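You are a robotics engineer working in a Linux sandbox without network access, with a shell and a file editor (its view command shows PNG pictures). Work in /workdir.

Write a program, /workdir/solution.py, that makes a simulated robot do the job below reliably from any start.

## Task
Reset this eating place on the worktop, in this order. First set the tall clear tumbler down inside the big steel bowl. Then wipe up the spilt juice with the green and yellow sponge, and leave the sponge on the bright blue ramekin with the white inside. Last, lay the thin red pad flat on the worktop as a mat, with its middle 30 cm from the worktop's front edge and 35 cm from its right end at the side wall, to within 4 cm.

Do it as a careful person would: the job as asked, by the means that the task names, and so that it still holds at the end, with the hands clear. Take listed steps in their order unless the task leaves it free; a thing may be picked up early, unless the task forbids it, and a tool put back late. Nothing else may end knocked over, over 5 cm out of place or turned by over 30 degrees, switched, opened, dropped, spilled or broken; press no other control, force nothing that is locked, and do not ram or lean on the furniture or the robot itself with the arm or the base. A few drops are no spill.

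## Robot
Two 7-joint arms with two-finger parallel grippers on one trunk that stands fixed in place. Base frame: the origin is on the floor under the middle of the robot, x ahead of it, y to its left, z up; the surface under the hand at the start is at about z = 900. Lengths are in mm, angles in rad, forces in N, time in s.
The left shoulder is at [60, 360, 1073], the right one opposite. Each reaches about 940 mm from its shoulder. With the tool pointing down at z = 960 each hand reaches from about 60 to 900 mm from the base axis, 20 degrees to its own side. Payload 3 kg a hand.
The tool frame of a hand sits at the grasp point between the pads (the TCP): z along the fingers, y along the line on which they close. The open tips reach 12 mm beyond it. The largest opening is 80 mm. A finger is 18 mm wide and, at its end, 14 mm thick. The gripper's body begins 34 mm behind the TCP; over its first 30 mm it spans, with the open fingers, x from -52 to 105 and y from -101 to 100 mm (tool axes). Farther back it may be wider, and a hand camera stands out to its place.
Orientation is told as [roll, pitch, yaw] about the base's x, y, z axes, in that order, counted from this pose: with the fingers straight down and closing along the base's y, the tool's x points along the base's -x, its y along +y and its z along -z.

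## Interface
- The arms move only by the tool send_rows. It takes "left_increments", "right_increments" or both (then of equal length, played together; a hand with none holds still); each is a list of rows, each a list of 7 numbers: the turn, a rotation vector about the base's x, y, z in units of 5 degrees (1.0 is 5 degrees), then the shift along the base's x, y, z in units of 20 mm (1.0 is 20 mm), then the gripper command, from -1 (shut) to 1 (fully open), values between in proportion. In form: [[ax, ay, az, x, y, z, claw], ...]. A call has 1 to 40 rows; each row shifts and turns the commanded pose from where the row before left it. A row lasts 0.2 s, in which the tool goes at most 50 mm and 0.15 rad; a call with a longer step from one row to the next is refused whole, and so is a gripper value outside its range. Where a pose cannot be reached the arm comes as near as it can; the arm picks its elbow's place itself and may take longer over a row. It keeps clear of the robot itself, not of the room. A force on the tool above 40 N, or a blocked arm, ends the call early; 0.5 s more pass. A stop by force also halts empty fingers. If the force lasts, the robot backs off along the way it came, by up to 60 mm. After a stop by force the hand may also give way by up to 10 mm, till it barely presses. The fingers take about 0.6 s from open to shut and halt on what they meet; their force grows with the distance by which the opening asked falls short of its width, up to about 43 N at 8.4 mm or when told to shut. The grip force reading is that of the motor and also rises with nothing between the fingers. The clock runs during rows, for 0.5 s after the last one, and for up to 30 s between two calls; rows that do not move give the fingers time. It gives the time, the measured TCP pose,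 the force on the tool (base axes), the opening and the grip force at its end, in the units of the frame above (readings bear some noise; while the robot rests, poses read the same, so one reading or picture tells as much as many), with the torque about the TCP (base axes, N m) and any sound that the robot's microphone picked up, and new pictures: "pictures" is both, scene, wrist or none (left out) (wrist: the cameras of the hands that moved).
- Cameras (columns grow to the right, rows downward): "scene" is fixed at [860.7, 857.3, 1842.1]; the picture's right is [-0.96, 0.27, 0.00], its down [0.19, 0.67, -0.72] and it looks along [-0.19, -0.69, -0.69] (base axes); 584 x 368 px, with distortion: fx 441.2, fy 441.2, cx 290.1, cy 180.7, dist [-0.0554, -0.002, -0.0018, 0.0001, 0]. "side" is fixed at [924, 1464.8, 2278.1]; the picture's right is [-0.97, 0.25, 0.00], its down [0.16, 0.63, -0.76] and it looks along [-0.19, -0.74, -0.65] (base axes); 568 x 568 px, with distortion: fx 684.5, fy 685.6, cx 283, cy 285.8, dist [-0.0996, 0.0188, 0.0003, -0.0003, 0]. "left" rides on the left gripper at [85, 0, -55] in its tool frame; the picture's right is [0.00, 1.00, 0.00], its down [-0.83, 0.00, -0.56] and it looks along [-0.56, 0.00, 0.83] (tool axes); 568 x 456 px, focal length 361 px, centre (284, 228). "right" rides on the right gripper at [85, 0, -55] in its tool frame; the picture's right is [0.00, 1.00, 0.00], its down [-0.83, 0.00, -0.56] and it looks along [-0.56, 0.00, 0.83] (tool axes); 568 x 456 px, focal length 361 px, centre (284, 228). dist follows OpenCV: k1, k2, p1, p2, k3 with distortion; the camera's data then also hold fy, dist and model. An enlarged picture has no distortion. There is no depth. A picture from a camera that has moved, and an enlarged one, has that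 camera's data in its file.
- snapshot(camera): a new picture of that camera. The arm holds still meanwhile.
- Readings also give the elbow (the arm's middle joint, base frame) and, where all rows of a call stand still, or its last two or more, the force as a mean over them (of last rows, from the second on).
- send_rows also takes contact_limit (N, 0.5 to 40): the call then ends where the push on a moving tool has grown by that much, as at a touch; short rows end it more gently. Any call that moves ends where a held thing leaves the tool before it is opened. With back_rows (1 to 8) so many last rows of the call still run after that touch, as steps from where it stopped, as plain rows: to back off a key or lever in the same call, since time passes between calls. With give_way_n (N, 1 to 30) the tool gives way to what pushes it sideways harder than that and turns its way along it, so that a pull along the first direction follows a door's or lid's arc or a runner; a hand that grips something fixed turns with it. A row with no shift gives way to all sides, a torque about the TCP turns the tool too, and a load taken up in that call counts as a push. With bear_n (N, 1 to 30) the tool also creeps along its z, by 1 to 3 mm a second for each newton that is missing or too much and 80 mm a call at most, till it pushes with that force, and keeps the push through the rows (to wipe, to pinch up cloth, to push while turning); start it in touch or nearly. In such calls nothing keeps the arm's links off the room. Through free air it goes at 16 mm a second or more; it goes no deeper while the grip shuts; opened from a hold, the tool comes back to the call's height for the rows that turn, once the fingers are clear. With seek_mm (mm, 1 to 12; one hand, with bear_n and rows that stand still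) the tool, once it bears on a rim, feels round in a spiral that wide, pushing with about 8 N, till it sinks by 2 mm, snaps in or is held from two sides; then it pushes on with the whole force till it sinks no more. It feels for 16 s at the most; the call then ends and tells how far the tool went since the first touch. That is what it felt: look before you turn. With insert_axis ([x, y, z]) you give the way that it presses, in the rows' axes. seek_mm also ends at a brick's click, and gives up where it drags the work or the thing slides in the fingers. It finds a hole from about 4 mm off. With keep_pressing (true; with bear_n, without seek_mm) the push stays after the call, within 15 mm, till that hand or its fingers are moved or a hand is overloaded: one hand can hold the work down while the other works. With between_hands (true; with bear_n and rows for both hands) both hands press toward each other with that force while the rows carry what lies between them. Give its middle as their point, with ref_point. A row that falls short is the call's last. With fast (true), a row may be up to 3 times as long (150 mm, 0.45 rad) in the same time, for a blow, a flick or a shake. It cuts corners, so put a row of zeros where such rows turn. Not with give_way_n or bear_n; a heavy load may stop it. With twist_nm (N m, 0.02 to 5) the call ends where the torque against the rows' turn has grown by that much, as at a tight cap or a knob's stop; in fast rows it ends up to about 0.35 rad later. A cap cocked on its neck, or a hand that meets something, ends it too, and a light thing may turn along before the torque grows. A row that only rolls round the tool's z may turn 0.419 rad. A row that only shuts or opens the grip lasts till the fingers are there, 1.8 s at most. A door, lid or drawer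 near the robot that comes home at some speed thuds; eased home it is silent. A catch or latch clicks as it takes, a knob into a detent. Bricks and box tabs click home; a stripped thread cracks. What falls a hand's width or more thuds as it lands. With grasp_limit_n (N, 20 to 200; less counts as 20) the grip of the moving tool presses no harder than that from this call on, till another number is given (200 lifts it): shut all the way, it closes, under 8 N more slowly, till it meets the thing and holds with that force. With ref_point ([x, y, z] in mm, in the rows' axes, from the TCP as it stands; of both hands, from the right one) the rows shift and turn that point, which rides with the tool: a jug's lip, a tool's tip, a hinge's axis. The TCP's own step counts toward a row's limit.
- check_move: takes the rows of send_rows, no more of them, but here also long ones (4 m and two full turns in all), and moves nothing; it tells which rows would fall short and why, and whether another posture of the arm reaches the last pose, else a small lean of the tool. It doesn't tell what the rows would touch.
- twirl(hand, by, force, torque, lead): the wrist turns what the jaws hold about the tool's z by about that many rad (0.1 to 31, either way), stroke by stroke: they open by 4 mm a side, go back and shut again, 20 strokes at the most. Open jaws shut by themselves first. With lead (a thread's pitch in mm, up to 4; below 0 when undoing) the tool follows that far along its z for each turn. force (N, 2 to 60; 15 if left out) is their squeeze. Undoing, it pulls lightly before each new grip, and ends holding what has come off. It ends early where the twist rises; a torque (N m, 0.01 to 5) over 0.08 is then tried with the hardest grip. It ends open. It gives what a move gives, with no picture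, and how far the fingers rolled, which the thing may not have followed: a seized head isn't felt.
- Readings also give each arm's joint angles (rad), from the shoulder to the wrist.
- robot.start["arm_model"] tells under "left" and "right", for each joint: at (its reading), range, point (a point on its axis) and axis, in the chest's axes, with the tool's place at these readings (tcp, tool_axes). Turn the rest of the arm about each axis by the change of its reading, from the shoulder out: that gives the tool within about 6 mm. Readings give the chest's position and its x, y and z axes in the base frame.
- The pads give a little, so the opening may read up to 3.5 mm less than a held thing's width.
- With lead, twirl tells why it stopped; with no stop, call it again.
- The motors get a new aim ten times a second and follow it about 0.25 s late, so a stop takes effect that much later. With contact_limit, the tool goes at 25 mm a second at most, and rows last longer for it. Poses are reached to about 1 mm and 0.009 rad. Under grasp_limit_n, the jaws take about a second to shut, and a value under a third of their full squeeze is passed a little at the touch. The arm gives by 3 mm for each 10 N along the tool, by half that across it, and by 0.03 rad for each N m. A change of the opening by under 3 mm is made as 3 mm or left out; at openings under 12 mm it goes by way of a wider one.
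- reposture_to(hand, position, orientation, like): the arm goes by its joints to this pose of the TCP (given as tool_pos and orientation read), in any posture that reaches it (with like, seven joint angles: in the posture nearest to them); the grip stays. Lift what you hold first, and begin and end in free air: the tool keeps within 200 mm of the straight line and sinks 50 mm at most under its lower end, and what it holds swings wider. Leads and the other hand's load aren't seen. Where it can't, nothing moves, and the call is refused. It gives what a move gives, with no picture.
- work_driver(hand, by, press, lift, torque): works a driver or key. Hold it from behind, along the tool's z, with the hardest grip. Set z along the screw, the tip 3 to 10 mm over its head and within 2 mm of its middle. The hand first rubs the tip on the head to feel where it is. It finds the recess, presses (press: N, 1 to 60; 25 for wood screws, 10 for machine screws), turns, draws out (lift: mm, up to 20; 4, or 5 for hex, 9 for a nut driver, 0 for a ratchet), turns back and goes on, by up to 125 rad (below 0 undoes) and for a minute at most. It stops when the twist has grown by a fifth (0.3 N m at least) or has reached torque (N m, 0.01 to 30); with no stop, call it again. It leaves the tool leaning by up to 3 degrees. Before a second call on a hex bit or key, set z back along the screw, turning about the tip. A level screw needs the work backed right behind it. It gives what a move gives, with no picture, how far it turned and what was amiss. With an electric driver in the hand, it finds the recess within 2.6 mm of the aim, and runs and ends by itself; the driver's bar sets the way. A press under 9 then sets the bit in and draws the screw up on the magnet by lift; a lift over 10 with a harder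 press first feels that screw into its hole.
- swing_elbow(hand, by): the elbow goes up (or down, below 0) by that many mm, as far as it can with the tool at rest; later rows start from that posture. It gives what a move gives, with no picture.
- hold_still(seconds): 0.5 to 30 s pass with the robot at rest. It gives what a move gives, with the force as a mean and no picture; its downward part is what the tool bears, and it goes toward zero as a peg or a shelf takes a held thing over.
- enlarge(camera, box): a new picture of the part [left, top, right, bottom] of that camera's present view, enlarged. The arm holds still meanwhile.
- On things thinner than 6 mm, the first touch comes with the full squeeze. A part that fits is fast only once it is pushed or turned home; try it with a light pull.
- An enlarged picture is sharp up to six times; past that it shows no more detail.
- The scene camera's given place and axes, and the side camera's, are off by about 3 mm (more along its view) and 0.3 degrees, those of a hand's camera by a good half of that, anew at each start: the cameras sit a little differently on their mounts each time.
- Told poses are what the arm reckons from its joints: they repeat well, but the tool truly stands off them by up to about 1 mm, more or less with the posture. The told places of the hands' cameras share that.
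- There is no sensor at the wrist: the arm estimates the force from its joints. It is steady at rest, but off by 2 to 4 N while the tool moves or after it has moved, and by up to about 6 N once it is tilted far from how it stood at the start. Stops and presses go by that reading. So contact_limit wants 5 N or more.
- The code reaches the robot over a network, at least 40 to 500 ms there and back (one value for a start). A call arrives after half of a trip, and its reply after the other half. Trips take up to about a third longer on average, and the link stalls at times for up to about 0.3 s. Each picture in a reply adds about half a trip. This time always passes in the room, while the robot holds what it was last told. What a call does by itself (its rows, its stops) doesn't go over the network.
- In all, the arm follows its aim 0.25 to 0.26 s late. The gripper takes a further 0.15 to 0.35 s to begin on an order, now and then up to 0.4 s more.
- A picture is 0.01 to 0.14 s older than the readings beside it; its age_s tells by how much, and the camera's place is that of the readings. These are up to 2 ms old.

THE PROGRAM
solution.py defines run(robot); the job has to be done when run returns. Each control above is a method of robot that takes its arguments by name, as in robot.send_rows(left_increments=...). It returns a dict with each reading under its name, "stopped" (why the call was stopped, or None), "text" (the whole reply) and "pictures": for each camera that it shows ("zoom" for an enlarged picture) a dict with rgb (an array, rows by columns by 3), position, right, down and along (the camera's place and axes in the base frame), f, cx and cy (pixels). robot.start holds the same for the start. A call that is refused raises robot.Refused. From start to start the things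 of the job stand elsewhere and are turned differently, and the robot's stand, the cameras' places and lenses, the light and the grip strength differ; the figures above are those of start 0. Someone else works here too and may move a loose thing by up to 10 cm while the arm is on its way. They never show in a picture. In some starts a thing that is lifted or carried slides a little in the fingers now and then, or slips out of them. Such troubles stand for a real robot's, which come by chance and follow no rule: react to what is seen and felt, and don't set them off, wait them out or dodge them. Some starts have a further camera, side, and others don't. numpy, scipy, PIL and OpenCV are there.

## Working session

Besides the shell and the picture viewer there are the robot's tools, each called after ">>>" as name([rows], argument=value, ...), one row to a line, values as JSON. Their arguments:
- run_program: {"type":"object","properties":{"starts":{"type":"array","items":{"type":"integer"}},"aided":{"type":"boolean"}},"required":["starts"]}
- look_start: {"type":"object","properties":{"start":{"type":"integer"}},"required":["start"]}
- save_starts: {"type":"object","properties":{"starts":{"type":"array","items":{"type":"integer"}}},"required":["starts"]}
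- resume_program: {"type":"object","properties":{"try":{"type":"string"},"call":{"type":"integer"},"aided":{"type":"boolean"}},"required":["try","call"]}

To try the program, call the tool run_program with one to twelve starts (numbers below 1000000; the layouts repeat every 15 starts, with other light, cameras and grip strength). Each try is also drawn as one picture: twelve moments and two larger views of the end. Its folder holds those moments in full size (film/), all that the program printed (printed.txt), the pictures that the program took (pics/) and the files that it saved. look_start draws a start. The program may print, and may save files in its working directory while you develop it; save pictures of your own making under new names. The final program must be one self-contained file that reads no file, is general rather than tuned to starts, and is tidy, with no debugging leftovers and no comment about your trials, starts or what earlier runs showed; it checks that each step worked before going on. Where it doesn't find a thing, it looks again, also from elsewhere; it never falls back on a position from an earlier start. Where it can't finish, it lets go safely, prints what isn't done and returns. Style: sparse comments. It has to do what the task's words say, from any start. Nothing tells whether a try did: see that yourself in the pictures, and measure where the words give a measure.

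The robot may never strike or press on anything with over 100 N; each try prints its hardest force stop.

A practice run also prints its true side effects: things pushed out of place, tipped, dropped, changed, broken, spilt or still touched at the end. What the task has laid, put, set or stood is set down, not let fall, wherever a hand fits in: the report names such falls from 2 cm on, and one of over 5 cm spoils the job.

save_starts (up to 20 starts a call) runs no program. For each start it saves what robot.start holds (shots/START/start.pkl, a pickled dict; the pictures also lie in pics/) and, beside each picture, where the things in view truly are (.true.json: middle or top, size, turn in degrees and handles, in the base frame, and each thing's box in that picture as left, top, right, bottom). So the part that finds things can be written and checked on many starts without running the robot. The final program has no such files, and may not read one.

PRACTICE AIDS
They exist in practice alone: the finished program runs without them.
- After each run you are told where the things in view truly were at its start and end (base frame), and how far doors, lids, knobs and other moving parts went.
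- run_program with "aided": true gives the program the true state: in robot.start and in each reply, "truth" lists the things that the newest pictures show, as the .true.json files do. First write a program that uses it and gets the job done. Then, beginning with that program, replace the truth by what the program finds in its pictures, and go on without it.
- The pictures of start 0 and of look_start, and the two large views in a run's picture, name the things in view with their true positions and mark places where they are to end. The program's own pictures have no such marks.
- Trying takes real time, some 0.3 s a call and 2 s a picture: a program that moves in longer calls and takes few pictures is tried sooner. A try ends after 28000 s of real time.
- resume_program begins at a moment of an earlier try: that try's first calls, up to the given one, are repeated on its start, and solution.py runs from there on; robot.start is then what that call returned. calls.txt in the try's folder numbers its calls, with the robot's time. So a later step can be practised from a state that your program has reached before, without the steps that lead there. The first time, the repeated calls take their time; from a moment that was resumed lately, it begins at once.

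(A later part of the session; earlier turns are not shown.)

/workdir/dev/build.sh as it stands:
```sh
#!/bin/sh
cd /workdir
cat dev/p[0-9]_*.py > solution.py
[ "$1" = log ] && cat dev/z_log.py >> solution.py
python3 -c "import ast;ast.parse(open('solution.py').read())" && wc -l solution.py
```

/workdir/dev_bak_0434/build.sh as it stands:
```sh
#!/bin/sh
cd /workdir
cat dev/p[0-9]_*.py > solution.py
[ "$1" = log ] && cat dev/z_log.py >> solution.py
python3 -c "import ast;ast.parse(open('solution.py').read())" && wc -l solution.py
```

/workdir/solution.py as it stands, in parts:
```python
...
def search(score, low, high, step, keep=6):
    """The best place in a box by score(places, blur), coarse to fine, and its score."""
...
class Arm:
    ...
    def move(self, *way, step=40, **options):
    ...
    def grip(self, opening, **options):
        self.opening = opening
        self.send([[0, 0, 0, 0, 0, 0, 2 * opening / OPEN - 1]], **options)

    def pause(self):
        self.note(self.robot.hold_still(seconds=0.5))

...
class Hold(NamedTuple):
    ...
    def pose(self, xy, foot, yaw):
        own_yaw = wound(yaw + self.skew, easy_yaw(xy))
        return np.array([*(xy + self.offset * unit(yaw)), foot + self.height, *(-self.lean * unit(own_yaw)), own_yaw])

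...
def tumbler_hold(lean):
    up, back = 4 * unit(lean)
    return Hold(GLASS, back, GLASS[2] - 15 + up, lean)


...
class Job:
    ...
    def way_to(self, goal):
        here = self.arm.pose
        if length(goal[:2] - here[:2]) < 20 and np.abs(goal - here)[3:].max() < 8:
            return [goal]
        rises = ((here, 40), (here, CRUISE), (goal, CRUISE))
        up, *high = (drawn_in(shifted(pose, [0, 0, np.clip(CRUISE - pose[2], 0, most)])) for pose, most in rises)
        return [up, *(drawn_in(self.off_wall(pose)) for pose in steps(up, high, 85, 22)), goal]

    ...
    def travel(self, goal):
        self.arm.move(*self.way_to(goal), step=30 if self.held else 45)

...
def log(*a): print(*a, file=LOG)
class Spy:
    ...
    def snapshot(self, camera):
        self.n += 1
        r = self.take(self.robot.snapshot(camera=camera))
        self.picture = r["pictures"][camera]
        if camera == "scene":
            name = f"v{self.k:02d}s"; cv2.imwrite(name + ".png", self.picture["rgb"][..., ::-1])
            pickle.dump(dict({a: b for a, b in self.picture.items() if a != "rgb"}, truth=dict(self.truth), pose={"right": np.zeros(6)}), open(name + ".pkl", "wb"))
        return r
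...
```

View /tmp/s.png

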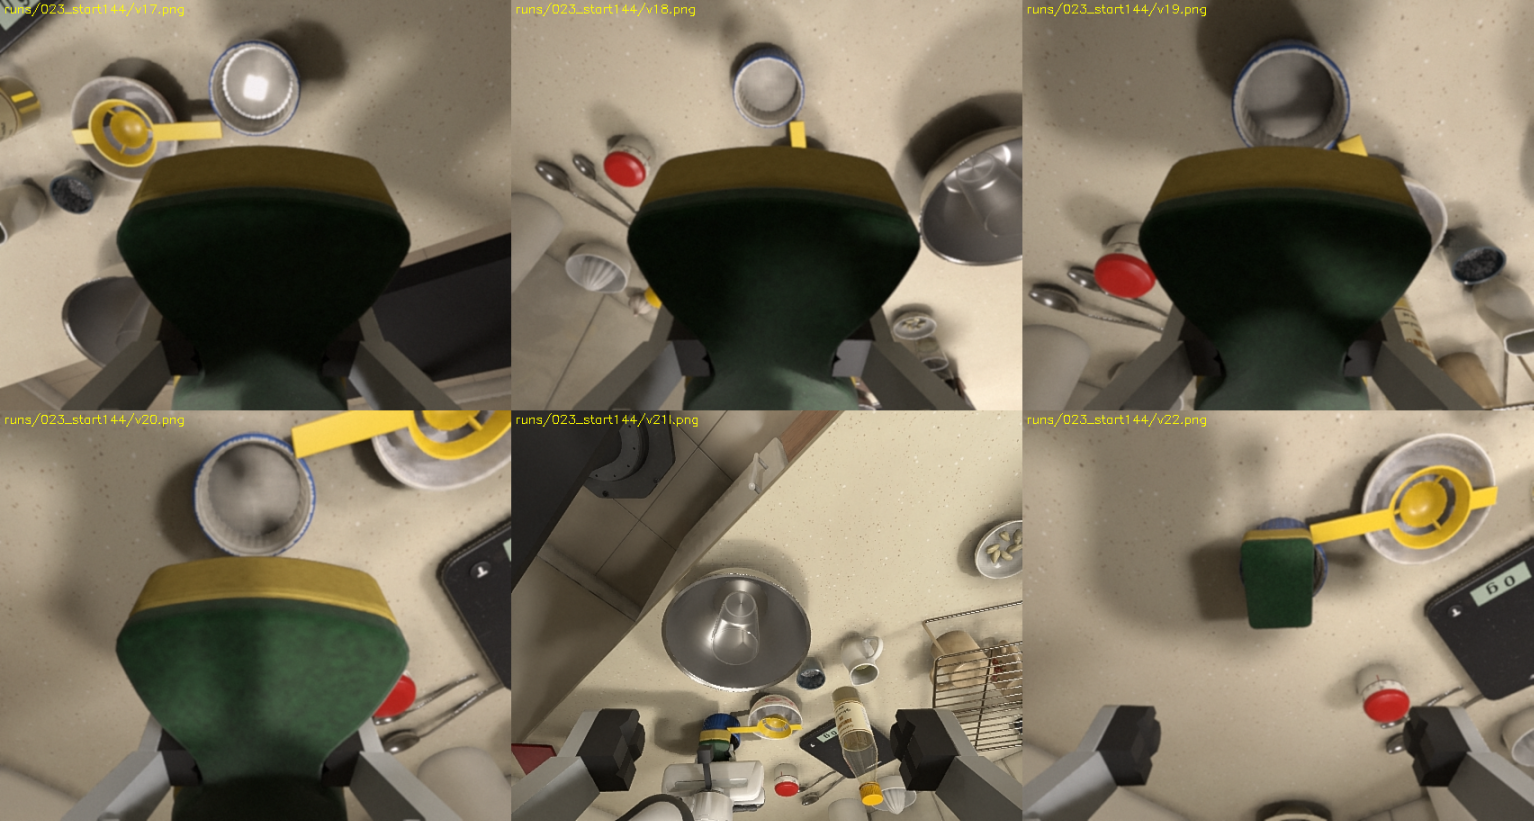

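```bash
cd /workdir; python3 - <<'E'
import glob,re,numpy as np
out=[]
for f in sorted(glob.glob('/workdir/runs/0[12][0-9]_start*/log.txt')):
    L=open(f).read().split('\n'); z=None; rel=[]; on=False
    for l in L:
        if 'grasp_limit_n' in l: on=True; rel=[]
        g=re.search(r'rows \d+ \{.*?\} \[([-\d.]+), ([-\d.]+), ([-\d.]+)\].* w ([\d.]+)',l)
        if g:
            z=np.array([float(g.group(i)) for i in (1,2,3)])
            if on and float(g.group(4))>75: 
                on=False
                if rel and (np.ptp([r[0] for r in rel])>2.5 or max(r[1] for r in rel)>3): print(f[14:26],rel)
                out.append(1)
        g=re.search(r'tumbler .* -> \[([-\d.]+), ([-\d.]+), ([-\d.]+)\] tilt (\d+)',l)
        if g and on: rel.append((round(float(z[2]-float(g.group(3)))),int(g.group(4))))
print(len(out))
E
cat > dev/r3.py <<'E'


def run(robot):
    spy = Spy(robot)
    spy.start = dict(robot.start, pictures={**robot.snapshot(camera="right")["pictures"], **robot.snapshot(camera="left")["pictures"]})
    job = Job(spy); arm = job.arm
    arm.opening = 0; job.held = tumbler_hold(35)
    home = arm.pose.copy()
    goal = np.array([528.5, 167.3, 1144.3, 23.2, 26.2, 228.4])
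    for k in range(12):
        try:
            job.travel(goal); job.travel(home)
        except Setback as e:
            print(k, e, arm.pose); return
    print("held", arm.width)
E
sh dev/build.sh log; cat dev/r3.py >> solution.py
```

```text
012_start3/l [(46, 0), (154, 1)]
014_start24/ [(47, 1), (47, 4), (46, 0), (46, 0), (46, 1), (47, 0), (46, 0)]
019_start39/ [(46, 0), (47, 2), (47, 4), (47, 1), (47, 0), (47, 0), (47, 0), (47, 1)]
021_start114 [(47, 0), (47, 2), (47, 4), (47, 1), (47, 0), (47, 0), (48, 0), (47, 0)]
022_start129 [(47, 1), (47, 3), (47, 4), (47, 2), (46, 2), (47, 1), (46, 2), (47, 1)]
023_start138 [(48, 0), (149, 0)]
023_start144 [(48, 1), (47, 2), (47, 4), (47, 2), (47, 1), (48, 1), (47, 1), (47, 1)]
026_start150 [(48, 2), (48, 3), (47, 4), (48, 2), (47, 1), (47, 2), (47, 1), (48, 1)]
026_start158 [(47, 0), (213, 87)]
026_start159 [(48, 1), (47, 2), (48, 4), (47, 1), (48, 0), (47, 0), (46, 0), (47, 0)]
026_start160 [(47, 1), (213, 86), (213, 87)]
95
1178 solution.py
```

>>> resume_program(try="026_start158", call=26, aided=true)

```text
start 158: the program ran to its end; ended at 51 s after 3 calls; force stops 0; side effects: glass was dropped, not set down; sponge was laid on the spill, not wiped over it; cut glass tumbler was let fall 11 cm into its place; picture: runs/027_start158/film.png
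truly, at the start (base frame, mm): cut glass tumbler middle [811.0, -203.0, 959.0], turned -128.0 degrees; steel mixing bowl middle [530.0, 170.0, 953.0], turned -90.0 degrees; sponge middle [535.0, 6.0, 916.0]; ramekin middle [700.0, 20.0, 923.0], turned -90.0 degrees; scouring pad middle [484.0, -248.0, 905.0], turned 3.0 degrees; right end of the worktop top [965.0, -320.0, 900.0], turned -90.0 degrees; oil bottle cap middle [820.0, 285.0, 1113.0], turned -80.0 degrees; yellow egg separator middle [720.0, 138.0, 944.0], turned -115.0 degrees; clean floral bowl middle [730.0, 160.0, 928.0], turned -90.0 degrees; salt pot middle [700.0, 285.0, 920.0], turned -90.0 degrees; oil bottle middle [820.0, 285.0, 1009.0], turned -80.0 degrees; lemon juice jug middle [715.0, 395.0, 940.0], turned 110.0 degrees
truly, at the end (base frame, mm): cut glass tumbler middle [766.0, -91.0, 932.0], turned -157.0 degrees; steel mixing bowl middle [530.0, 170.0, 953.0], turned -90.0 degrees; sponge middle [535.0, 6.0, 916.0]; ramekin middle [700.0, 20.0, 923.0], turned -90.0 degrees; scouring pad middle [484.0, -248.0, 905.0], turned 3.0 degrees; right end of the worktop top [965.0, -320.0, 900.0], turned -90.0 degrees; dial middle [940.0, 0.0, 948.0], turned to 0.0 degrees (shut 0.0, open 355.0); kitchen timer middle [940.0, 0.0, 917.0], turned -110.0 degrees; teaspoon middle [1035.0, 20.0, 907.0], turned -94.0 degrees; yellow egg separator middle [720.0, 138.0, 944.0], turned -115.0 degrees; kitchen scale tare button middle [884.0, 135.0, 919.0], slid to -0.0 (shut 0.0, open 2.0); spoon middle [1085.0, 20.0, 909.0], turned -85.0 degrees; clean floral bowl middle [730.0, 160.0, 928.0], turned -90.0 degrees
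truly, parts that move: dial turns from 0 (shut) to 355 (open) degrees: 0 at the start, 0 to 0 on the way, 0 at the end; kitchen scale tare button slides from 0 (shut) to 2 (open) mm: -0 at the start, -0 to -0 on the way, -0 at the end
0 stopped in row 6 (right hand): the held thing left the tool; the commanded pose is now the measured one [ 799.5 -192.7 1144.7   34.     7.8  192.4]
```

```bash
cd /workdir; cat > dev/r3.py <<'E'


def run(robot):
    spy = Spy(robot)
    spy.start = dict(robot.start, pictures={**robot.snapshot(camera="right")["pictures"], **robot.snapshot(camera="left")["pictures"]})
    job = Job(spy); arm = job.arm
    arm.opening = 0; job.held = tumbler_hold(35)
    arm.grip(0, grasp_limit_n=200); arm.pause(); print(arm.width, arm.squeeze)
    goal = np.array([528.5, 167.3, 1144.3, 23.2, 26.2, 228.4])
    try:
        arm.move(*job.way_to(goal), step=8)
    except Setback as e:
        print(e, arm.pose); return
    print("held", arm.width)
E
sh dev/build.sh log; cat dev/r3.py >> solution.py
```

```text
1178 solution.py
```

>>> resume_program(try="026_start158", call=26, aided=true)

```text
start 158: the program ran to its end; ended at 55 s after 5 calls; force stops 0; side effects: glass was dropped, not set down; sponge was laid on the spill, not wiped over it; cut glass tumbler was let fall 10 cm into its place; picture: runs/028_start158/film.png
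truly, at the start (base frame, mm): cut glass tumbler middle [811.0, -203.0, 959.0], turned -128.0 degrees; steel mixing bowl middle [530.0, 170.0, 953.0], turned -90.0 degrees; sponge middle [535.0, 6.0, 916.0]; ramekin middle [700.0, 20.0, 923.0], turned -90.0 degrees; scouring pad middle [484.0, -248.0, 905.0], turned 3.0 degrees; right end of the worktop top [965.0, -320.0, 900.0], turned -90.0 degrees; oil bottle cap middle [820.0, 285.0, 1113.0], turned -80.0 degrees; yellow egg separator middle [720.0, 138.0, 944.0], turned -115.0 degrees; clean floral bowl middle [730.0, 160.0, 928.0], turned -90.0 degrees; salt pot middle [700.0, 285.0, 920.0], turned -90.0 degrees; oil bottle middle [820.0, 285.0, 1009.0], turned -80.0 degrees; lemon juice jug middle [715.0, 395.0, 940.0], turned 110.0 degrees
truly, at the end (base frame, mm): cut glass tumbler middle [767.0, -86.0, 933.0], turned -156.0 degrees; steel mixing bowl middle [530.0, 170.0, 953.0], turned -90.0 degrees; sponge middle [535.0, 6.0, 916.0]; ramekin middle [700.0, 20.0, 923.0], turned -90.0 degrees; scouring pad middle [484.0, -248.0, 905.0], turned 3.0 degrees; right end of the worktop top [965.0, -320.0, 900.0], turned -90.0 degrees; dial middle [940.0, 0.0, 948.0], turned to 0.0 degrees (shut 0.0, open 355.0); kitchen timer middle [940.0, 0.0, 917.0], turned -110.0 degrees; teaspoon middle [1035.0, 20.0, 907.0], turned -94.0 degrees; spoon middle [1085.0, 20.0, 909.0], turned -85.0 degrees; kitchen scale tare button middle [884.0, 135.0, 919.0], slid to -0.0 (shut 0.0, open 2.0); yellow egg separator middle [720.0, 138.0, 944.0], turned -115.0 degrees; clean floral bowl middle [730.0, 160.0, 928.0], turned -90.0 degrees; egg middle [1164.0, -352.0, 926.0], turned 164.0 degrees; pasta bowl middle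 [1180.0, -350.0, 920.0], turned -90.0 degrees
truly, parts that move: dial turns from 0 (shut) to 355 (open) degrees: 0 at the start, 0 to 0 on the way, 0 at the end; kitchen scale tare button slides from 0 (shut) to 2 (open) mm: -0 at the start, -0 to -0 on the way, -0 at the end
68.8 39.9
stopped in row 9 (right hand): the held thing left the tool; the commanded pose is now the measured one [ 809.  -204.4 1098.9   34.2    7.1  191.4]
```

```bash
cd /workdir && sh dev/build.sh && wc -l solution.py && cat dev/p0_head.py && cat dev/p2_arm.py
```

```text
1077 solution.py
1077 solution.py
"""Reset an eating place: tumbler into the bowl, wipe the juice, sponge onto the ramekin, pad to its place.

Lengths are in mm, angles in degrees. A hand's pose is [x, y, z, lean_x, lean_y, yaw]: the lean is the
level direction in which the fingers point, times their angle from straight down.
"""
import heapq
from contextlib import suppress
from functools import cache, cached_property, partial
from itertools import dropwhile, pairwise, product
from typing import NamedTuple

import cv2
import numpy as np
from scipy import ndimage
from scipy.spatial import KDTree
from scipy.spatial.transform import Rotation

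TOP = 900.0
MAT_FROM_FRONT, MAT_FROM_WALL = 300.0, 350.0

# Round things, as radii at heights over the foot.
TUMBLER = np.array([[27.0, 0], [34.5, 118]])
RAMEKIN = np.array([[42.0, 0], [44.5, 46]])
BOWL = np.array([[48.0, 0], [72, 20], [92, 50], [105, 85], [110.5, 106]])
ROUND = {"tumbler": TUMBLER, "ramekin": RAMEKIN, "bowl": BOWL}
BOWL_FLOOR = 4.0
RIM = TOP + RAMEKIN[-1, 1]
GLASS = np.array([70.0, 70, 118])
SPONGE = np.array([90.0, 60, 32])
PAD = np.array([150.0, 100, 9])

SHOULDER = np.array([60.0, -360, 1073])
REACH = 708.0
OPEN, SPONGE_OPENING, DRAG_OPENING = 80.0, 34.0, 20.0
TIPS_OVER_FOOT = 12.5
CRUISE = TOP + 245
CLUTTER_TOP = TOP + 58
FEW_DROPS = 12
CAMERA = np.array([85.0, 0, -55])
SIGHTS = np.array([[-0.454, 0, 0.891], [-0.26, 0, 0.966], [-0.213, -0.449, 0.868]])
LEFT_PARK = np.array([380.0, 430, 1330, 0, 0, -45])
SURVEY = np.array([[520.0, -260, 1340, -15, 0, 0], [540, -20, 1320, -10, 0, 0], [600, -330, 1260, 0, 0, 0],
                   [430, -340, 1300, -12, 0, 0], [600, -160, 1340, 0, 0, 90], [560, 30, 1300, 0, 0, 0]])


class Setback(Exception):
    pass


class Slab(NamedTuple):
    """A box that lies level: its middle, the bearing of its length, its size and the height of its foot."""
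    xy: np.ndarray
    yaw: float
    size: np.ndarray
    foot: float = TOP

    def local(self, points):
        d = np.asarray(points)[..., :2] - self.xy
        return np.stack([d @ unit(self.yaw), d @ unit(self.yaw + 90)], -1)

    def solid(self):
        a, b, c = self.size
        points = box_points((-a / 2, a / 2), (-b / 2, b / 2), (self.foot, self.foot + c))
        return at_height(self.xy + points[:, :2] @ unit(self.yaw + np.array([0, 90])), points[:, 2])

    def corners(self):
        signs = np.array([[1, 1], [1, -1], [-1, -1], [-1, 1]])
        return self.xy + signs * self.size[:2] / 2 @ np.array([unit(self.yaw), unit(self.yaw + 90)])


class Worktop(NamedTuple):
    """The front edge and the side wall, as inward normals and offsets."""
    normals: np.ndarray
    offsets: np.ndarray

    def inset(self, points):
        return np.asarray(points)[..., :2] @ self.normals.T - self.offsets

    def place(self, from_front, from_wall):
        return np.linalg.solve(self.normals, self.offsets + [from_front, from_wall])


def unit(angle):
    return np.stack([np.cos(np.radians(angle)), np.sin(np.radians(angle))], -1)


def bearing(v):
    return np.degrees(np.arctan2(v[..., 1], v[..., 0]))


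def length(v):
    return np.linalg.norm(v, axis=-1)


def at_height(xy, z):
    xy = np.asarray(xy, float)
    return np.concatenate([xy, np.broadcast_to(z, xy.shape[:-1])[..., None]], -1)


def middle_of(thing):
    return thing.xy if isinstance(thing, Slab) else np.atleast_2d(thing).mean(0)


def grid(low, high, step):
    xs, ys = (np.arange(a, b + step / 2, step) for a, b in zip(low, high))
    return np.stack(np.meshgrid(xs, ys, indexing="ij"), -1)



# ---------------------------------------------------------------- the arm

def tool_axes(pose):
    lean = Rotation.from_rotvec([pose[4], -pose[3], 0], degrees=True)
    return (lean * Rotation.from_euler("z", pose[5], degrees=True)).as_matrix() @ np.diag([-1.0, 1, -1])


def in_room(pose, points):
    return pose[:3] + points @ tool_axes(pose).T


def shifted(pose, shift):
    return pose + np.pad(np.asarray(shift, float), (0, 3))


def backed(pose, distance):
    return shifted(pose, -distance * tool_axes(pose)[:, 2])


def easy_yaw(xy):
    """The yaw at which the wrist is in the middle of its turn when the hand is over xy."""
    return bearing(xy - SHOULDER[:2]) + 45


def wound(yaw, near):
    """The same yaw, counted within half a turn of another."""
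    return near + (yaw - near + 180) % 360 - 180


def stretch(pose):
    """The distance from shoulder to wrist."""
    along = tool_axes(pose)[:, 2]
    flange = pose[:3] - 207 * along - SHOULDER
    aside = flange - along * (flange @ along)
    return length(flange - 88 * aside / length(aside))


def cramp(pose):
    """By how much the wrist is so near the shoulder that the elbow may swing out."""
    return max(0, 450 - length(backed(pose, 207)[:2] - SHOULDER[:2]))


def in_reach(pose):
    return stretch(pose) < REACH and abs(pose[5] - easy_yaw(pose[:2])) < 150


def drawn_in(pose):
    while stretch(pose) > REACH - 5:
        pose = shifted(pose, at_height(-5 * unit(bearing(pose[:2] - SHOULDER[:2])), 0.0))
    return pose


def steps(start, way, step, turn):
    """The way, cut into steps no longer than these."""
    poses = []
    for a, b in pairwise([start, *way]):
        count = int(max(length((b - a)[:3]) / step, (length((b - a)[3:5]) + abs(b[5] - a[5])) / turn)) + 1
        poses.extend(np.linspace(a, b, count + 1)[1:])
    return poses


def box_points(*sides, step=10):
    return np.array(list(product(*(np.linspace(a, b, int(abs(b - a) / step) + 2) for a, b in sides))))


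@cache
def finger_parts(opening):
    """The two fingertips and then the two links behind them, in the tool's frame."""
    half = opening / 2
    tips = [box_points((-9, 9), (side * half, side * (half + 14)), (-7, 12), step=6) for side in (1, -1)]
    return tips + [box_points((-10, 10), (side * half, side * (half + 26)), (-34, -7)) for side in (1, -1)]


@cache
def hand_body():
    wrist = [at_height(r * unit(np.arange(0, 360, 20)), z) for r, z in ((90, -110), (90, -150), (60, -200), (60, -260))]
    return np.concatenate([box_points((-20, 20), (-102, 102), (-34, -70), step=18),
                           box_points((-30, 30), (-102, 102), (-70, -112), step=25),
                           box_points((-52, -25), (-16, 16), (-45, -80), step=18),
                           box_points((76, 111), (-13, 13), (-48, -83), step=18), *wrist])


class Arm:
    def __init__(self, robot, side):
        self.robot, self.side = robot, side
        self.shoulder = SHOULDER * [1, 1 if side == "right" else -1, 1]
        self.opening = OPEN
        self.white = View(robot.start["pictures"][side]).white
        self.note(robot.start)

    def note(self, reply):
        turn = Rotation.from_euler("xyz", reply[f"{self.side}_orientation"])
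        along = turn.apply([0, 0, -1])
        lean = np.degrees(np.arctan2(length(along[:2]), -along[2])) * unit(bearing(along))
        yaw = bearing((Rotation.from_rotvec([-lean[1], lean[0], 0], degrees=True) * turn).apply([1, 0, 0]))
        place = reply[f"{self.side}_tool_pos"]
        self.joints = reply[f"{self.side}_joint angles"]
        self.pose = np.array([*place, *lean, wound(yaw, bearing(place - self.shoulder) - np.degrees(self.joints[6]))])
        self.reading = {"position": place, "orientation": reply[f"{self.side}_orientation"]}
        self.width = reply[f"{self.side}_gripper_width"]
        self.squeeze = reply[f"{self.side}_finger_force"]

    def rows(self, way, step, turn):
        poses = [self.pose, *steps(self.pose, way, step, turn)]
        turns = Rotation.from_matrix([tool_axes(b) @ tool_axes(a).T for a, b in pairwise(poses)])
        claw = np.full(len(turns), 2 * self.opening / OPEN - 1)
        return np.column_stack([turns.as_rotvec(degrees=True) / 5, np.diff(poses, axis=0)[:, :3] / 20, claw]).tolist()

    def can_follow(self, way):
        reply = self.robot.check_move(**{f"{self.side}_increments": self.rows(way, 120, 30)})
        return not any("fall short" in key for key in reply)

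    def send(self, rows, **options):
        """Plays the rows and tells why they were stopped, if they were."""
        for first in range(0, len(rows), 40):
            part = {f"{self.side}_increments": rows[first:first + 40]}
            reply = self.robot.send_rows(**part, pictures="none", **options)
            self.note(reply)
            if reply["stopped"]:
                return reply["stopped"]
        return None

    def move(self, *way, step=40, **options):
        poses, count = steps(self.pose, way, step, 7.5), 36 if options else 9
        for first in range(0, len(poses), count):
            part = poses[first:first + count]
            stopped = self.send(self.rows(part, step + 2, 8), **options)
            if stopped or length((self.pose - part[-1])[:3]) > 15:
                raise Setback(stopped or "the arm fell short")
            if not options and self.pose[2] > TOP + 50 and abs(self.joints[2]) > 0.2:
                self.raise_elbow()

    def raise_elbow(self):
        """Untwists the upper arm, which brings the elbow over the line from shoulder to wrist and off the wall."""
        heading = np.radians(bearing(backed(self.pose, 207)[:3] - self.shoulder))
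        like = [float(heading), self.joints[1], 0.0, *self.joints[3:]]
        with suppress(self.robot.Refused):
            self.note(self.robot.reposture_to(hand=self.side, like=like, **self.reading))

    def feel(self, goal, force=5):
        """Goes slowly towards the goal and tells whether it touched something on the way."""
        stopped = self.send(self.rows([goal], 4, 2), contact_limit=force)
        if stopped and "left the tool" in stopped:
            raise Setback(stopped)
        return stopped is not None

    def grip(self, opening, **options):
        self.opening = opening
        self.send([[0, 0, 0, 0, 0, 0, 2 * opening / OPEN - 1]], **options)

    def pause(self):
        self.note(self.robot.hold_still(seconds=0.5))

    def view(self, load=None):
        reply = self.robot.snapshot(camera=self.side)
        solids = finger_parts(round(self.width)) + ([] if load is None else [load])
        return View(reply["pictures"][self.side], self.white, [in_room(self.pose, solid) for solid in solids])
```

```bash
cd /workdir && cat dev/p3_job.py
```

```text
# ---------------------------------------------------------------- planning

class Hold(NamedTuple):
    """How a thing sits in the hand: the grasp point's place along it and over its foot, the hand's lean and skew."""
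    size: np.ndarray
    offset: float
    height: float
    lean: float
    skew: float = 0.0

    def pose(self, xy, foot, yaw):
        own_yaw = wound(yaw + self.skew, easy_yaw(xy))
        return np.array([*(xy + self.offset * unit(yaw)), foot + self.height, *(-self.lean * unit(own_yaw)), own_yaw])

    def slab(self, pose):
        yaw = pose[5] - self.skew
        return Slab(pose[:2] - self.offset * unit(yaw), yaw, self.size, pose[2] - self.height)

    def solid(self):
        """Points of the thing in the tool's frame."""
        pose = self.pose(np.zeros(2), 0.0, 0.0)
        a, b, c = self.size
        return (box_points((-a / 2, a / 2), (-b / 2, b / 2), (0, c)) - pose[:3]) @ tool_axes(pose)

    def sight(self):
        """A line of sight of the hand's camera that passes the thing."""
        rays = self.solid() - CAMERA
        rays /= length(rays)[:, None]
        return next((sight for sight in SIGHTS if (rays @ sight).max() < np.cos(np.radians(10))), SIGHTS[-1])


class Option(NamedTuple):
    cost: float
    poses: list
    opening: float
    hold: Hold = None


def tumbler_hold(lean):
    up, back = 4 * unit(lean)
    return Hold(GLASS, back, GLASS[2] - 15 + up, lean)


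def tip_depth(lean):
    """How far the fingertips reach under the grasp point."""
    return unit(abs(lean)) @ [12, 9]


def gap_to(out, over):
    return np.where((out > 0) & (over > 0), np.hypot(out, over), np.maximum(out, over)).min(initial=np.inf)


def gap_to_round(points, xy, profile):
    up = points[:, 2] - TOP
    return gap_to(length(points[:, :2] - xy) - np.interp(up, profile[:, 1], profile[:, 0]), up - profile[-1, 1])


def gap_to_slab(points, slab):
    return gap_to((np.abs(slab.local(points)) - slab.size[:2] / 2).max(1), points[:, 2] - slab.foot - slab.size[2])


def sighting(pose, target, sight):
    """The pose, shifted till the hand's camera has the target at the end of this line of sight."""
    return shifted(pose, target - in_room(pose, CAMERA + sight))


def vantage(target, yaw, sight):
    """A pose to look from, leant as little as will do for the wrist to be neither too far out nor too near."""
    outward = unit(bearing(target[:2] - SHOULDER[:2]))
    yaw = np.clip(yaw, easy_yaw(target[:2]) - 120, easy_yaw(target[:2]) + 120)
    for lean in sorted(range(-24, 60, 6), key=abs):
        pose = sighting(np.array([*target, *(lean * outward), yaw]), target, sight)
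        if stretch(pose) < REACH - 5 and not cramp(pose):
            break
    return drawn_in(pose)


def lanes(points, yaw):
    """A to-and-fro path for the sponge's middle that takes it over all the points."""
    frame = np.array([unit(yaw), unit(yaw + 90)])
    along, across = (points @ frame.T).T
    inset = min(8, np.ptp(across) / 2)
    path = []
    for k, lane in enumerate(np.linspace(across.min() + inset, across.max() - inset, int(np.ptp(across) / 28) + 1)):
        near = along[np.abs(across - lane) < max(25, np.abs(across - lane).min() + 1)]
        middle, half = (near.min() + near.max()) / 2, max(np.ptp(near) / 2, 30)
        path += [(middle + end * half, lane) for end in (-1, 1)[::(-1) ** k]]
    return np.array(path) @ frame


# ---------------------------------------------------------------- the job

class Job:
    def __init__(self, robot):
        self.robot = robot
        self.arm, self.left_arm = Arm(robot, "right"), Arm(robot, "left")
        self.known = {}
        self.alarms = []
        self.clutter = np.empty((0, 2))
        self.held = None
        self.latest = None

    def look(self, *also):
        """Takes a picture, notes the things in it and gives their names."""
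        sponge_held = self.holds(SPONGE)
        view = self.latest = self.arm.view(self.held.solid() if sponge_held else None)
        found = {"bowl": find_bowl(view), "ramekin": find_ramekin(view), "pad": find_pad(view)}
        ramekin = self.known.get("ramekin") if found["ramekin"] is None else found["ramekin"]
        if not sponge_held:
            found["sponge"] = find_sponge(view, ramekin)
        if "worktop" in also:
            found["worktop"] = find_worktop(view)
        if "tumbler" in also:
            found["tumbler"] = find_tumbler(view, self.known["worktop"])
        if "spill" in also:
            found["spill"] = find_spill(view, self.known["worktop"])
        if found["ramekin"] is not None and not self.held:
            self.clutter = np.unique(np.concatenate([self.clutter, find_clutter(view, ramekin)]), axis=0)
        found = {name: thing for name, thing in found.items() if thing is not None}
        self.known.update(found)
        return found.keys()

    def viewpoints(self, name):
        last = self.known.get(name)
        if last is not None and name != "worktop":
            target = at_height(middle_of(last), TOP + 50)
            outward = bearing(target[:2] - SHOULDER[:2])
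            sight = self.held.sight() if self.held else SIGHTS[0]
            yield self.off_wall(vantage(target, self.arm.pose[5], 330 * sight))
            yield self.off_wall(vantage(target, outward + 30, 420 * sight))
        yield from SURVEY

    def seek(self, name):
        for pose in self.viewpoints(name):
            self.travel(pose)
            if name in self.look(name):
                return self.known[name]
        raise Setback(f"the {name} is nowhere to be seen")

    def approach(self, name, plan):
        """Goes to the plan's first pose and looks there, until the thing is found where the plan had it."""
        for _ in range(5):
            before = self.known[name]
            option = plan(before)
            self.travel(option.poses[0])
            seen = name in self.look(name)
            now = self.known[name] if seen else self.seek(name)
            change = middle_of(now) - middle_of(before)
            turned = isinstance(now, Slab) and abs((now.yaw - before.yaw + 90) % 180 - 90) > 6
            if length(change) < 10 and not turned:
                if not seen:
                    self.travel(option.poses[0])
                return option._replace(poses=[shifted(pose, [*change, 0]) for pose in option.poses])
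        raise Setback(f"the {name} does not stay in sight")

    def confirm(self, name, find):
        """Checks with the other cameras that a thing which the hand's load hides has not been moved."""
        for view in (self.left_arm.view(), View(self.robot.snapshot(camera="scene")["pictures"]["scene"])):
            xy = find(view)
            if xy is not None and all(length(xy - place) > 22 for place in [self.known[name], *self.alarms]):
                self.alarms.append(xy)
                self.known[name] = xy
                raise Setback(f"the {name} has been moved")

    def holds(self, size):
        return self.held is not None and self.held.size is size

    def gap(self, points, ignore=()):
        """How near the points come to the wall and the known things; what yields harmlessly counts as farther off."""
        gaps = [self.known["worktop"].inset(points)[:, 1].min()]
        for name, thing in self.known.items():
            if name in ROUND and name not in ignore:
                gaps.append(gap_to_round(points, thing, ROUND[name]))
            elif isinstance(thing, Slab) and name not in ignore:
                gaps.append(gap_to_slab(points, thing) + 12)
        if len(self.clutter):
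            out = KDTree(self.clutter).query(points[:, :2], distance_upper_bound=40)[0]
            gaps.append(max(gap_to(out, points[:, 2] - CLUTTER_TOP), -1) + 8)
        return min(gaps)

    def clearance(self, option, ignore):
        first, *way = option.poses
        places = np.array([first, *steps(first, way, 22, 360)])[:, :3]
        turn = tool_axes(option.poses[-1]).T
        body = hand_body() @ turn
        rest = np.concatenate([*finger_parts(option.opening), *([self.held.solid()] if self.held else [])]) @ turn
        points = (places[:, None] + np.concatenate([body, rest])).reshape(-1, 3)
        return min(self.gap(points, ignore), places[:, 2].min() + body[:, 2].min() - TOP + 2)

    def choose(self, options, ignore=()):
        """The cheapest option that the arm can follow, or None. A narrow clearance and a cramped arm cost extra."""
        queue = [(option.cost, k, False, option) for k, option in enumerate(options)]
        heapq.heapify(queue)
        checks = 0
        while queue and checks < 15:
            cost, k, rated, option = heapq.heappop(queue)
            if rated:
                checks += 1
                if self.arm.can_follow(self.way_to(option.poses[0]) + option.poses[1:]):
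                    return option
            elif all(map(in_reach, option.poses)) and (gap := self.clearance(option, ignore)) > 6:
                extra = max(0, 25 - gap) + max(map(cramp, option.poses)) / 8
                heapq.heappush(queue, (cost + extra, k, True, option))
        return None

    def must_choose(self, options, ignore=()):
        option = self.choose(options, ignore)
        if option is None:
            raise Setback("there is no clear way for the hand")
        return option

    def way_to(self, goal):
        here = self.arm.pose
        if length(goal[:2] - here[:2]) < 20 and np.abs(goal - here)[3:].max() < 8:
            return [goal]
        rises = ((here, 40), (here, CRUISE), (goal, CRUISE))
        up, *high = (drawn_in(shifted(pose, [0, 0, np.clip(CRUISE - pose[2], 0, most)])) for pose, most in rises)
        return [up, *(drawn_in(self.off_wall(pose)) for pose in steps(up, high, 85, 22)), goal]

    def off_wall(self, pose):
        if (worktop := self.known.get("worktop")) is None:
            return pose
        lack = 30 - worktop.inset(in_room(pose, hand_body()))[:, 1].min()
        return shifted(pose, at_height(max(lack, 0) * worktop.normals[1], 0.0))

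    def travel(self, goal):
        self.arm.move(*self.way_to(goal), step=30 if self.held else 45)

    def lower(self, rest, beyond):
        """Feels the way down to a pose, and past it by so much, and tells how far over it the hand stopped."""
        self.arm.move(shifted(rest, [0, 0, 22]), step=20)
        for force in (5, 8):
            if not self.arm.feel(shifted(rest, [0, 0, -beyond]), force) or self.arm.pose[2] < rest[2] + 4:
                break
        return self.arm.pose[2] - rest[2]

    def still_held(self):
        self.arm.pause()
        if self.holds(SPONGE):
            return self.arm.squeeze > 2.5
        return self.held is not None and 55 < self.arm.width < 75

    def lift(self, hold):
        self.held = hold
        self.arm.pause()
        self.arm.move(shifted(self.arm.pose, [0, 0, 30]), step=10)
        if not self.still_held():
            raise Setback("the hand came up empty")

    def release(self):
        tumbler, self.held = self.holds(GLASS), None
        self.arm.grip(OPEN)
        self.arm.move(drawn_in(backed(self.arm.pose, 70) if tumbler else shifted(self.arm.pose, [0, 0, 60])), step=15)

    def set_aside(self):
        """Sets what the hand holds down on a free part of the worktop, with its length pointing at the shoulder."""
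        middle = self.known["worktop"].place(220, 330)
        options = []
        for xy, turn in product(grid(middle - 120, middle + 120, 60).reshape(-1, 2), (0, 180, 150, 30)):
            rest = self.held.pose(xy, TOP, bearing(xy - SHOULDER[:2]) + turn)
            cost = length(xy - middle) / 20 + 5 * (turn % 180 > 0) + abs(rest[5] - self.arm.pose[5]) / 60
            options.append(Option(cost, [shifted(rest, [0, 0, 70]), rest], OPEN))
        name = "sponge" if self.holds(SPONGE) else "tumbler"
        hover, rest = self.must_choose(options, ignore=[name]).poses
        self.travel(hover)
        self.lower(rest, 8)
        self.known[name] = self.held.slab(rest) if name == "sponge" else self.held.slab(rest).xy
        self.release()

    def drag_plan(self, name, slab, aims):
        least = min(4, self.gap(slab.solid(), ignore=[name]) - 1)
        options = []
        for cost, aim in aims:
            gap = min(self.gap(slab._replace(xy=xy).solid(), ignore=[name]) for xy in np.linspace(slab.xy, aim, 6)[1:])
            if gap < least or self.known["worktop"].inset(aim)[0] < 45:
                continue
            for offset, lean, skew in product((0, 1 / 6, -1 / 6), (12, 22, 35, 50), range(0, 360, 30)):
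                hold = Hold(slab.size, offset * slab.size[0], slab.size[2] + tip_depth(lean), lean, skew)
                start, end = (hold.pose(xy, TOP, slab.yaw) for xy in (slab.xy, aim))
                end[5] = start[5]
                hover = drawn_in(sighting(start, at_height(slab.xy, TOP), 260 * SIGHTS[0]))
                extra = max(0, 12 - gap) + 20 * abs(offset) + lean / 8 + abs(start[5] - self.arm.pose[5]) / 60
                poses = [hover, shifted(start, [0, 0, 50]), start, end]
                options.append(Option(cost + extra, poses, DRAG_OPENING, hold))
        return self.must_choose(options, ignore=[name])

    def drag(self, name, aims):
        """Presses the fingertips on a slab and slides it along the worktop to the best of these (cost, place) aims."""
        option = self.approach(name, lambda slab: self.drag_plan(name, slab, aims))
        _, over, start, end = option.poses
        self.arm.opening = DRAG_OPENING
        self.arm.move(over, step=25)
        stopped_over = self.lower(start, 6)
        if -5 < stopped_over < 4:
            level = [0, 0, min(stopped_over, 0) - 1 - option.hold.size[2] / 8]
            self.arm.move(shifted(start, level), shifted(end, level), step=5, contact_limit=20)
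            self.known[name] = option.hold.slab(end)
        self.arm.move(shifted(self.arm.pose, [0, 0, 25]), step=10)
        self.arm.opening = OPEN

    def survey(self):
        self.left_arm.move(LEFT_PARK)
        self.seek("worktop")
        self.look("tumbler", "spill")
        self.travel(SURVEY[1])
        self.look()
        for name in ("bowl", "ramekin", "sponge", "pad", "spill", "tumbler"):
            if name not in self.known:
                self.seek(name)

    def tumbler_grasp(self, xy):
        outward = bearing(xy - SHOULDER[:2])
        options = []
        for lean, turn in product((35, 45, 55), (0, 20, -20, -40, -60)):
            hold = tumbler_hold(lean)
            grasp = hold.pose(xy, TOP, outward + 180 + turn)
            options.append(Option(lean / 3 + abs(turn) / 5, [backed(grasp, 70), grasp], OPEN, hold))
        return self.must_choose(options, ignore=["tumbler"])

    def bowl_descent(self, xy):
        options = []
        for turn in (0, -20, 15, -40):
            rest = self.held.pose(xy, TOP + BOWL_FLOOR, bearing(xy - SHOULDER[:2]) + 180 + turn)
            options.append(Option(abs(turn), [shifted(rest, [0, 0, BOWL[-1, 1] + 28]), rest], OPEN))
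        return self.must_choose(options, ignore=["tumbler", "bowl"])

    def take_tumbler(self):
        self.seek("tumbler")
        option = self.approach("tumbler", self.tumbler_grasp)
        hover, grasp = option.poses
        self.arm.move(hover, backed(grasp, 45), step=15)
        if self.arm.feel(grasp, 7) and length(self.arm.pose[:3] - grasp[:3]) > 4:
            raise Setback("the fingers met something")
        expected = self.known["tumbler"]
        if "tumbler" in self.look("tumbler") and length(self.known["tumbler"] - expected) > 12:
            self.arm.move(hover, step=15)
            raise Setback("the tumbler has been moved")
        self.arm.grip(0, grasp_limit_n=30)
        self.lift(option.hold)

    def set_in_bowl(self):
        hover, rest = self.approach("bowl", self.bowl_descent).poses
        self.known.pop("tumbler", None)
        self.arm.move(hover, shifted(rest, [0, 0, 45]), step=20)
        self.confirm("bowl", find_bowl)
        if self.lower(rest, 8) > 20:
            raise Setback("the tumbler stopped short of the bowl's floor")
        self.release()

    def stands_in_bowl(self):
        bowl = self.known["bowl"]
        holding = tumbler_hold(35).pose(bowl, TOP + BOWL_FLOOR, bearing(bowl - SHOULDER[:2]) + 180)
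        self.travel(drawn_in(backed(holding, 70)))
        self.look()
        return glass_ring(self.latest, self.known["bowl"]) > 0.042

    def move_tumbler(self):
        if not self.held and "tumbler" in self.known:
            self.take_tumbler()
        if self.held:
            self.set_in_bowl()
        if not self.stands_in_bowl():
            self.travel(SURVEY[0])
            if "tumbler" not in self.look("tumbler"):
                print("The tumbler was let go over the bowl, but is not seen to stand in it.")
            elif length(self.known["tumbler"] - self.known["bowl"]) > BOWL[-1, 0]:
                raise Setback("the tumbler is not in the bowl")

    def shortfall(self, hold):
        """By how much the arm is too short to lay a sponge, so held, on the middle of the ramekin."""
        xy = self.known["ramekin"]
        yaws = bearing(xy - SHOULDER[:2]) + np.arange(-90, 181, 30)
        return max(0, min(stretch(hold.pose(xy, RIM + 30, yaw)) for yaw in yaws) - REACH + 3)

    def sponge_grasps(self, sponge, for_ramekin):
        options = []
        for offset, lean in product((0, 12, -12, 24, 33), (0, 15, -15, 30, 45, 55)):
            if (offset > 20 or lean > 40) and not for_ramekin:
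                continue
            hold = Hold(SPONGE, offset, TIPS_OVER_FOOT + tip_depth(lean), lean)
            cost = abs(offset) / 3 + abs(lean) / 4 + min(5 * self.shortfall(hold), 100 if for_ramekin else 8)
            for flip, skew in product((0, 180), (0, 7, -7, 14, -14)):
                hold = hold._replace(skew=skew)
                grasp = hold.pose(sponge.xy, sponge.foot, sponge.yaw + flip)
                extra = abs(skew) / 2 + abs(grasp[5] - self.arm.pose[5]) / 60
                options.append(Option(cost + extra, [shifted(grasp, [0, 0, 80]), grasp], OPEN, hold))
        return options

    def free_sponge(self):
        """Slides the sponge away from whatever keeps the hand from it."""
        sponge = self.known["sponge"]
        aims = []
        for distance, angle in product((40, 70, 100), range(0, 360, 30)):
            aim = sponge.xy + distance * unit(angle)
            grasp = Hold(SPONGE, 0, TIPS_OVER_FOOT + tip_depth(0), 0).pose(aim, TOP, sponge.yaw)
            aims.append((distance / 20 - min(self.gap(in_room(grasp, hand_body()), ignore=["sponge"]), 30), aim))
        self.drag("sponge", sorted(aims, key=lambda aim: aim[0])[:12])

    def take_sponge(self, for_ramekin):
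        grasps = partial(self.sponge_grasps, for_ramekin=for_ramekin)
        self.arm.opening = OPEN
        for _ in range(3):
            if self.choose(grasps(self.seek("sponge")), ignore=["sponge"]):
                break
            self.free_sponge()
        option = self.approach("sponge", lambda sponge: self.must_choose(grasps(sponge), ignore=["sponge"]))
        if self.lower(option.poses[1], 0) > 4:
            raise Setback("the fingers met something")
        self.arm.grip(SPONGE_OPENING)
        self.lift(option.hold)

    def juice_left(self):
        """The wet points at and round the spill."""
        spill = self.known["spill"]
        for pose in self.viewpoints("spill"):
            self.travel(pose)
            self.look()
            if self.latest.sees(at_height(spill, TOP)).all():
                places, wet = wet_map(self.latest, spill.min(0) - 30, spill.max(0) + 30)
                return places[wet]
        raise Setback("the spill is not to be seen")

    def wipe(self, wet):
        options = []
        for yaw in range(0, 360, 15):
            poses = [self.held.pose(xy, TOP, yaw) for xy in lanes(wet, yaw)]
            cost = len(poses) + abs(poses[0][5] - self.arm.pose[5]) / 30
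            options.append(Option(cost, [shifted(poses[0], [0, 0, 60]), *poses], SPONGE_OPENING))
        hover, first, *rest = self.must_choose(options, ignore=["sponge"]).poses
        self.travel(hover)
        level = [0, 0, max(self.lower(first, 6) - 5, 4 - TIPS_OVER_FOOT)]
        self.arm.move(*(shifted(pose, level) for pose in (first, *rest)), step=12)
        self.known["sponge"] = self.held.slab(rest[-1])
        self.lift(self.held)

    def wipe_juice(self):
        if not self.held:
            self.take_sponge(for_ramekin=False)
        for wipes in range(5):
            wet = self.juice_left()
            if len(wet) <= FEW_DROPS * max(wipes, 1) ** 2:
                return
            self.wipe(wet)
        self.set_aside()
        raise Setback("some juice remains")

    def ramekin_descents(self, xy, least_room=-np.inf):
        options, sight = [], self.held.sight()
        for yaw, (aside, angle) in product(range(0, 360, 10), [(0, 0), *product((5, 10), range(0, 360, 45))]):
            rest = self.held.pose(xy + aside * unit(angle), RIM, yaw)
            room = gap_to_slab(at_height(self.clutter, CLUTTER_TOP), self.held.slab(rest))
            if room > least_room:
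                hover = sighting(rest, at_height(xy, RIM), 250 * sight)
                cost = aside ** 2 / 6 + 2 * max(0, 18 - room) + abs(rest[5] - self.arm.pose[5]) / 60
                options.append(Option(cost, [drawn_in(hover), drawn_in(shifted(rest, [0, 0, 35])), rest], OPEN))
        return options

    def park_sponge(self):
        ramekin, both = self.seek("ramekin"), ["sponge", "ramekin"]
        if self.held and not self.choose(self.ramekin_descents(ramekin, least_room=4), both):
            self.set_aside()
        if not self.held:
            self.take_sponge(for_ramekin=True)
        _, over, rest = self.approach("ramekin", lambda xy: self.must_choose(self.ramekin_descents(xy), both)).poses
        self.arm.move(over, step=20)
        stopped_over = self.lower(rest, 14)
        self.confirm("ramekin", find_ramekin)
        if stopped_over < -12:
            raise Setback("the ramekin is not under the sponge")
        self.arm.move(shifted(rest, [0, 0, max(stopped_over, 2)]))
        self.known["sponge"] = self.held.slab(rest)
        self.release()
        sponge = self.seek("sponge")
        if sponge.foot == TOP or length(sponge.xy - self.known["ramekin"]) > 22:
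            raise Setback("the sponge does not lie squarely on the ramekin")

    def lay_pad(self):
        goal = self.known["worktop"].place(MAT_FROM_FRONT, MAT_FROM_WALL)
        asides = [(0, 0), *product((12, 24, 100), range(0, 360, 45))]
        aims = [(distance, goal + distance * unit(angle)) for distance, angle in asides]
        for drags in range(5):
            if length(goal - self.seek("pad").xy) <= (14 if drags < 3 else 30):
                return
            self.drag("pad", aims)
        raise Setback("the pad is not at its place")

    def recover(self):
        if self.held and not self.still_held():
            self.held = None
            self.arm.grip(OPEN)
        self.arm.move(drawn_in(shifted(self.arm.pose, [0, 0, max(0, CRUISE - self.arm.pose[2])])), step=20)
        if not self.held:
            self.arm.opening = OPEN
            self.travel(SURVEY[0])

    def attempt(self, name, step, refused):
        for tries in range(5):
            try:
                if tries:
                    self.recover()
                step()
                return True
            except (Setback, refused) as trouble:
                print(f"{name}: {trouble}")
        return False

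    def withdraw(self):
        if self.held:
            self.recover()
        if self.held:
            self.set_aside()
        self.arm.opening = OPEN
        self.travel(SURVEY[0])


def run(robot):
    job = Job(robot)
    steps = {"find the things": job.survey,
             "set the tumbler in the bowl": job.move_tumbler,
             "wipe up the juice": job.wipe_juice,
             "leave the sponge on the ramekin": job.park_sponge,
             "lay the pad in its place": job.lay_pad}
    undone = list(dropwhile(lambda name: job.attempt(name, steps[name], robot.Refused), steps))
    if not job.attempt("take the hand clear", job.withdraw, robot.Refused):
        undone.append("take the hand clear")
    print("Not done: " + "; ".join(undone) if undone else "All done.")
```

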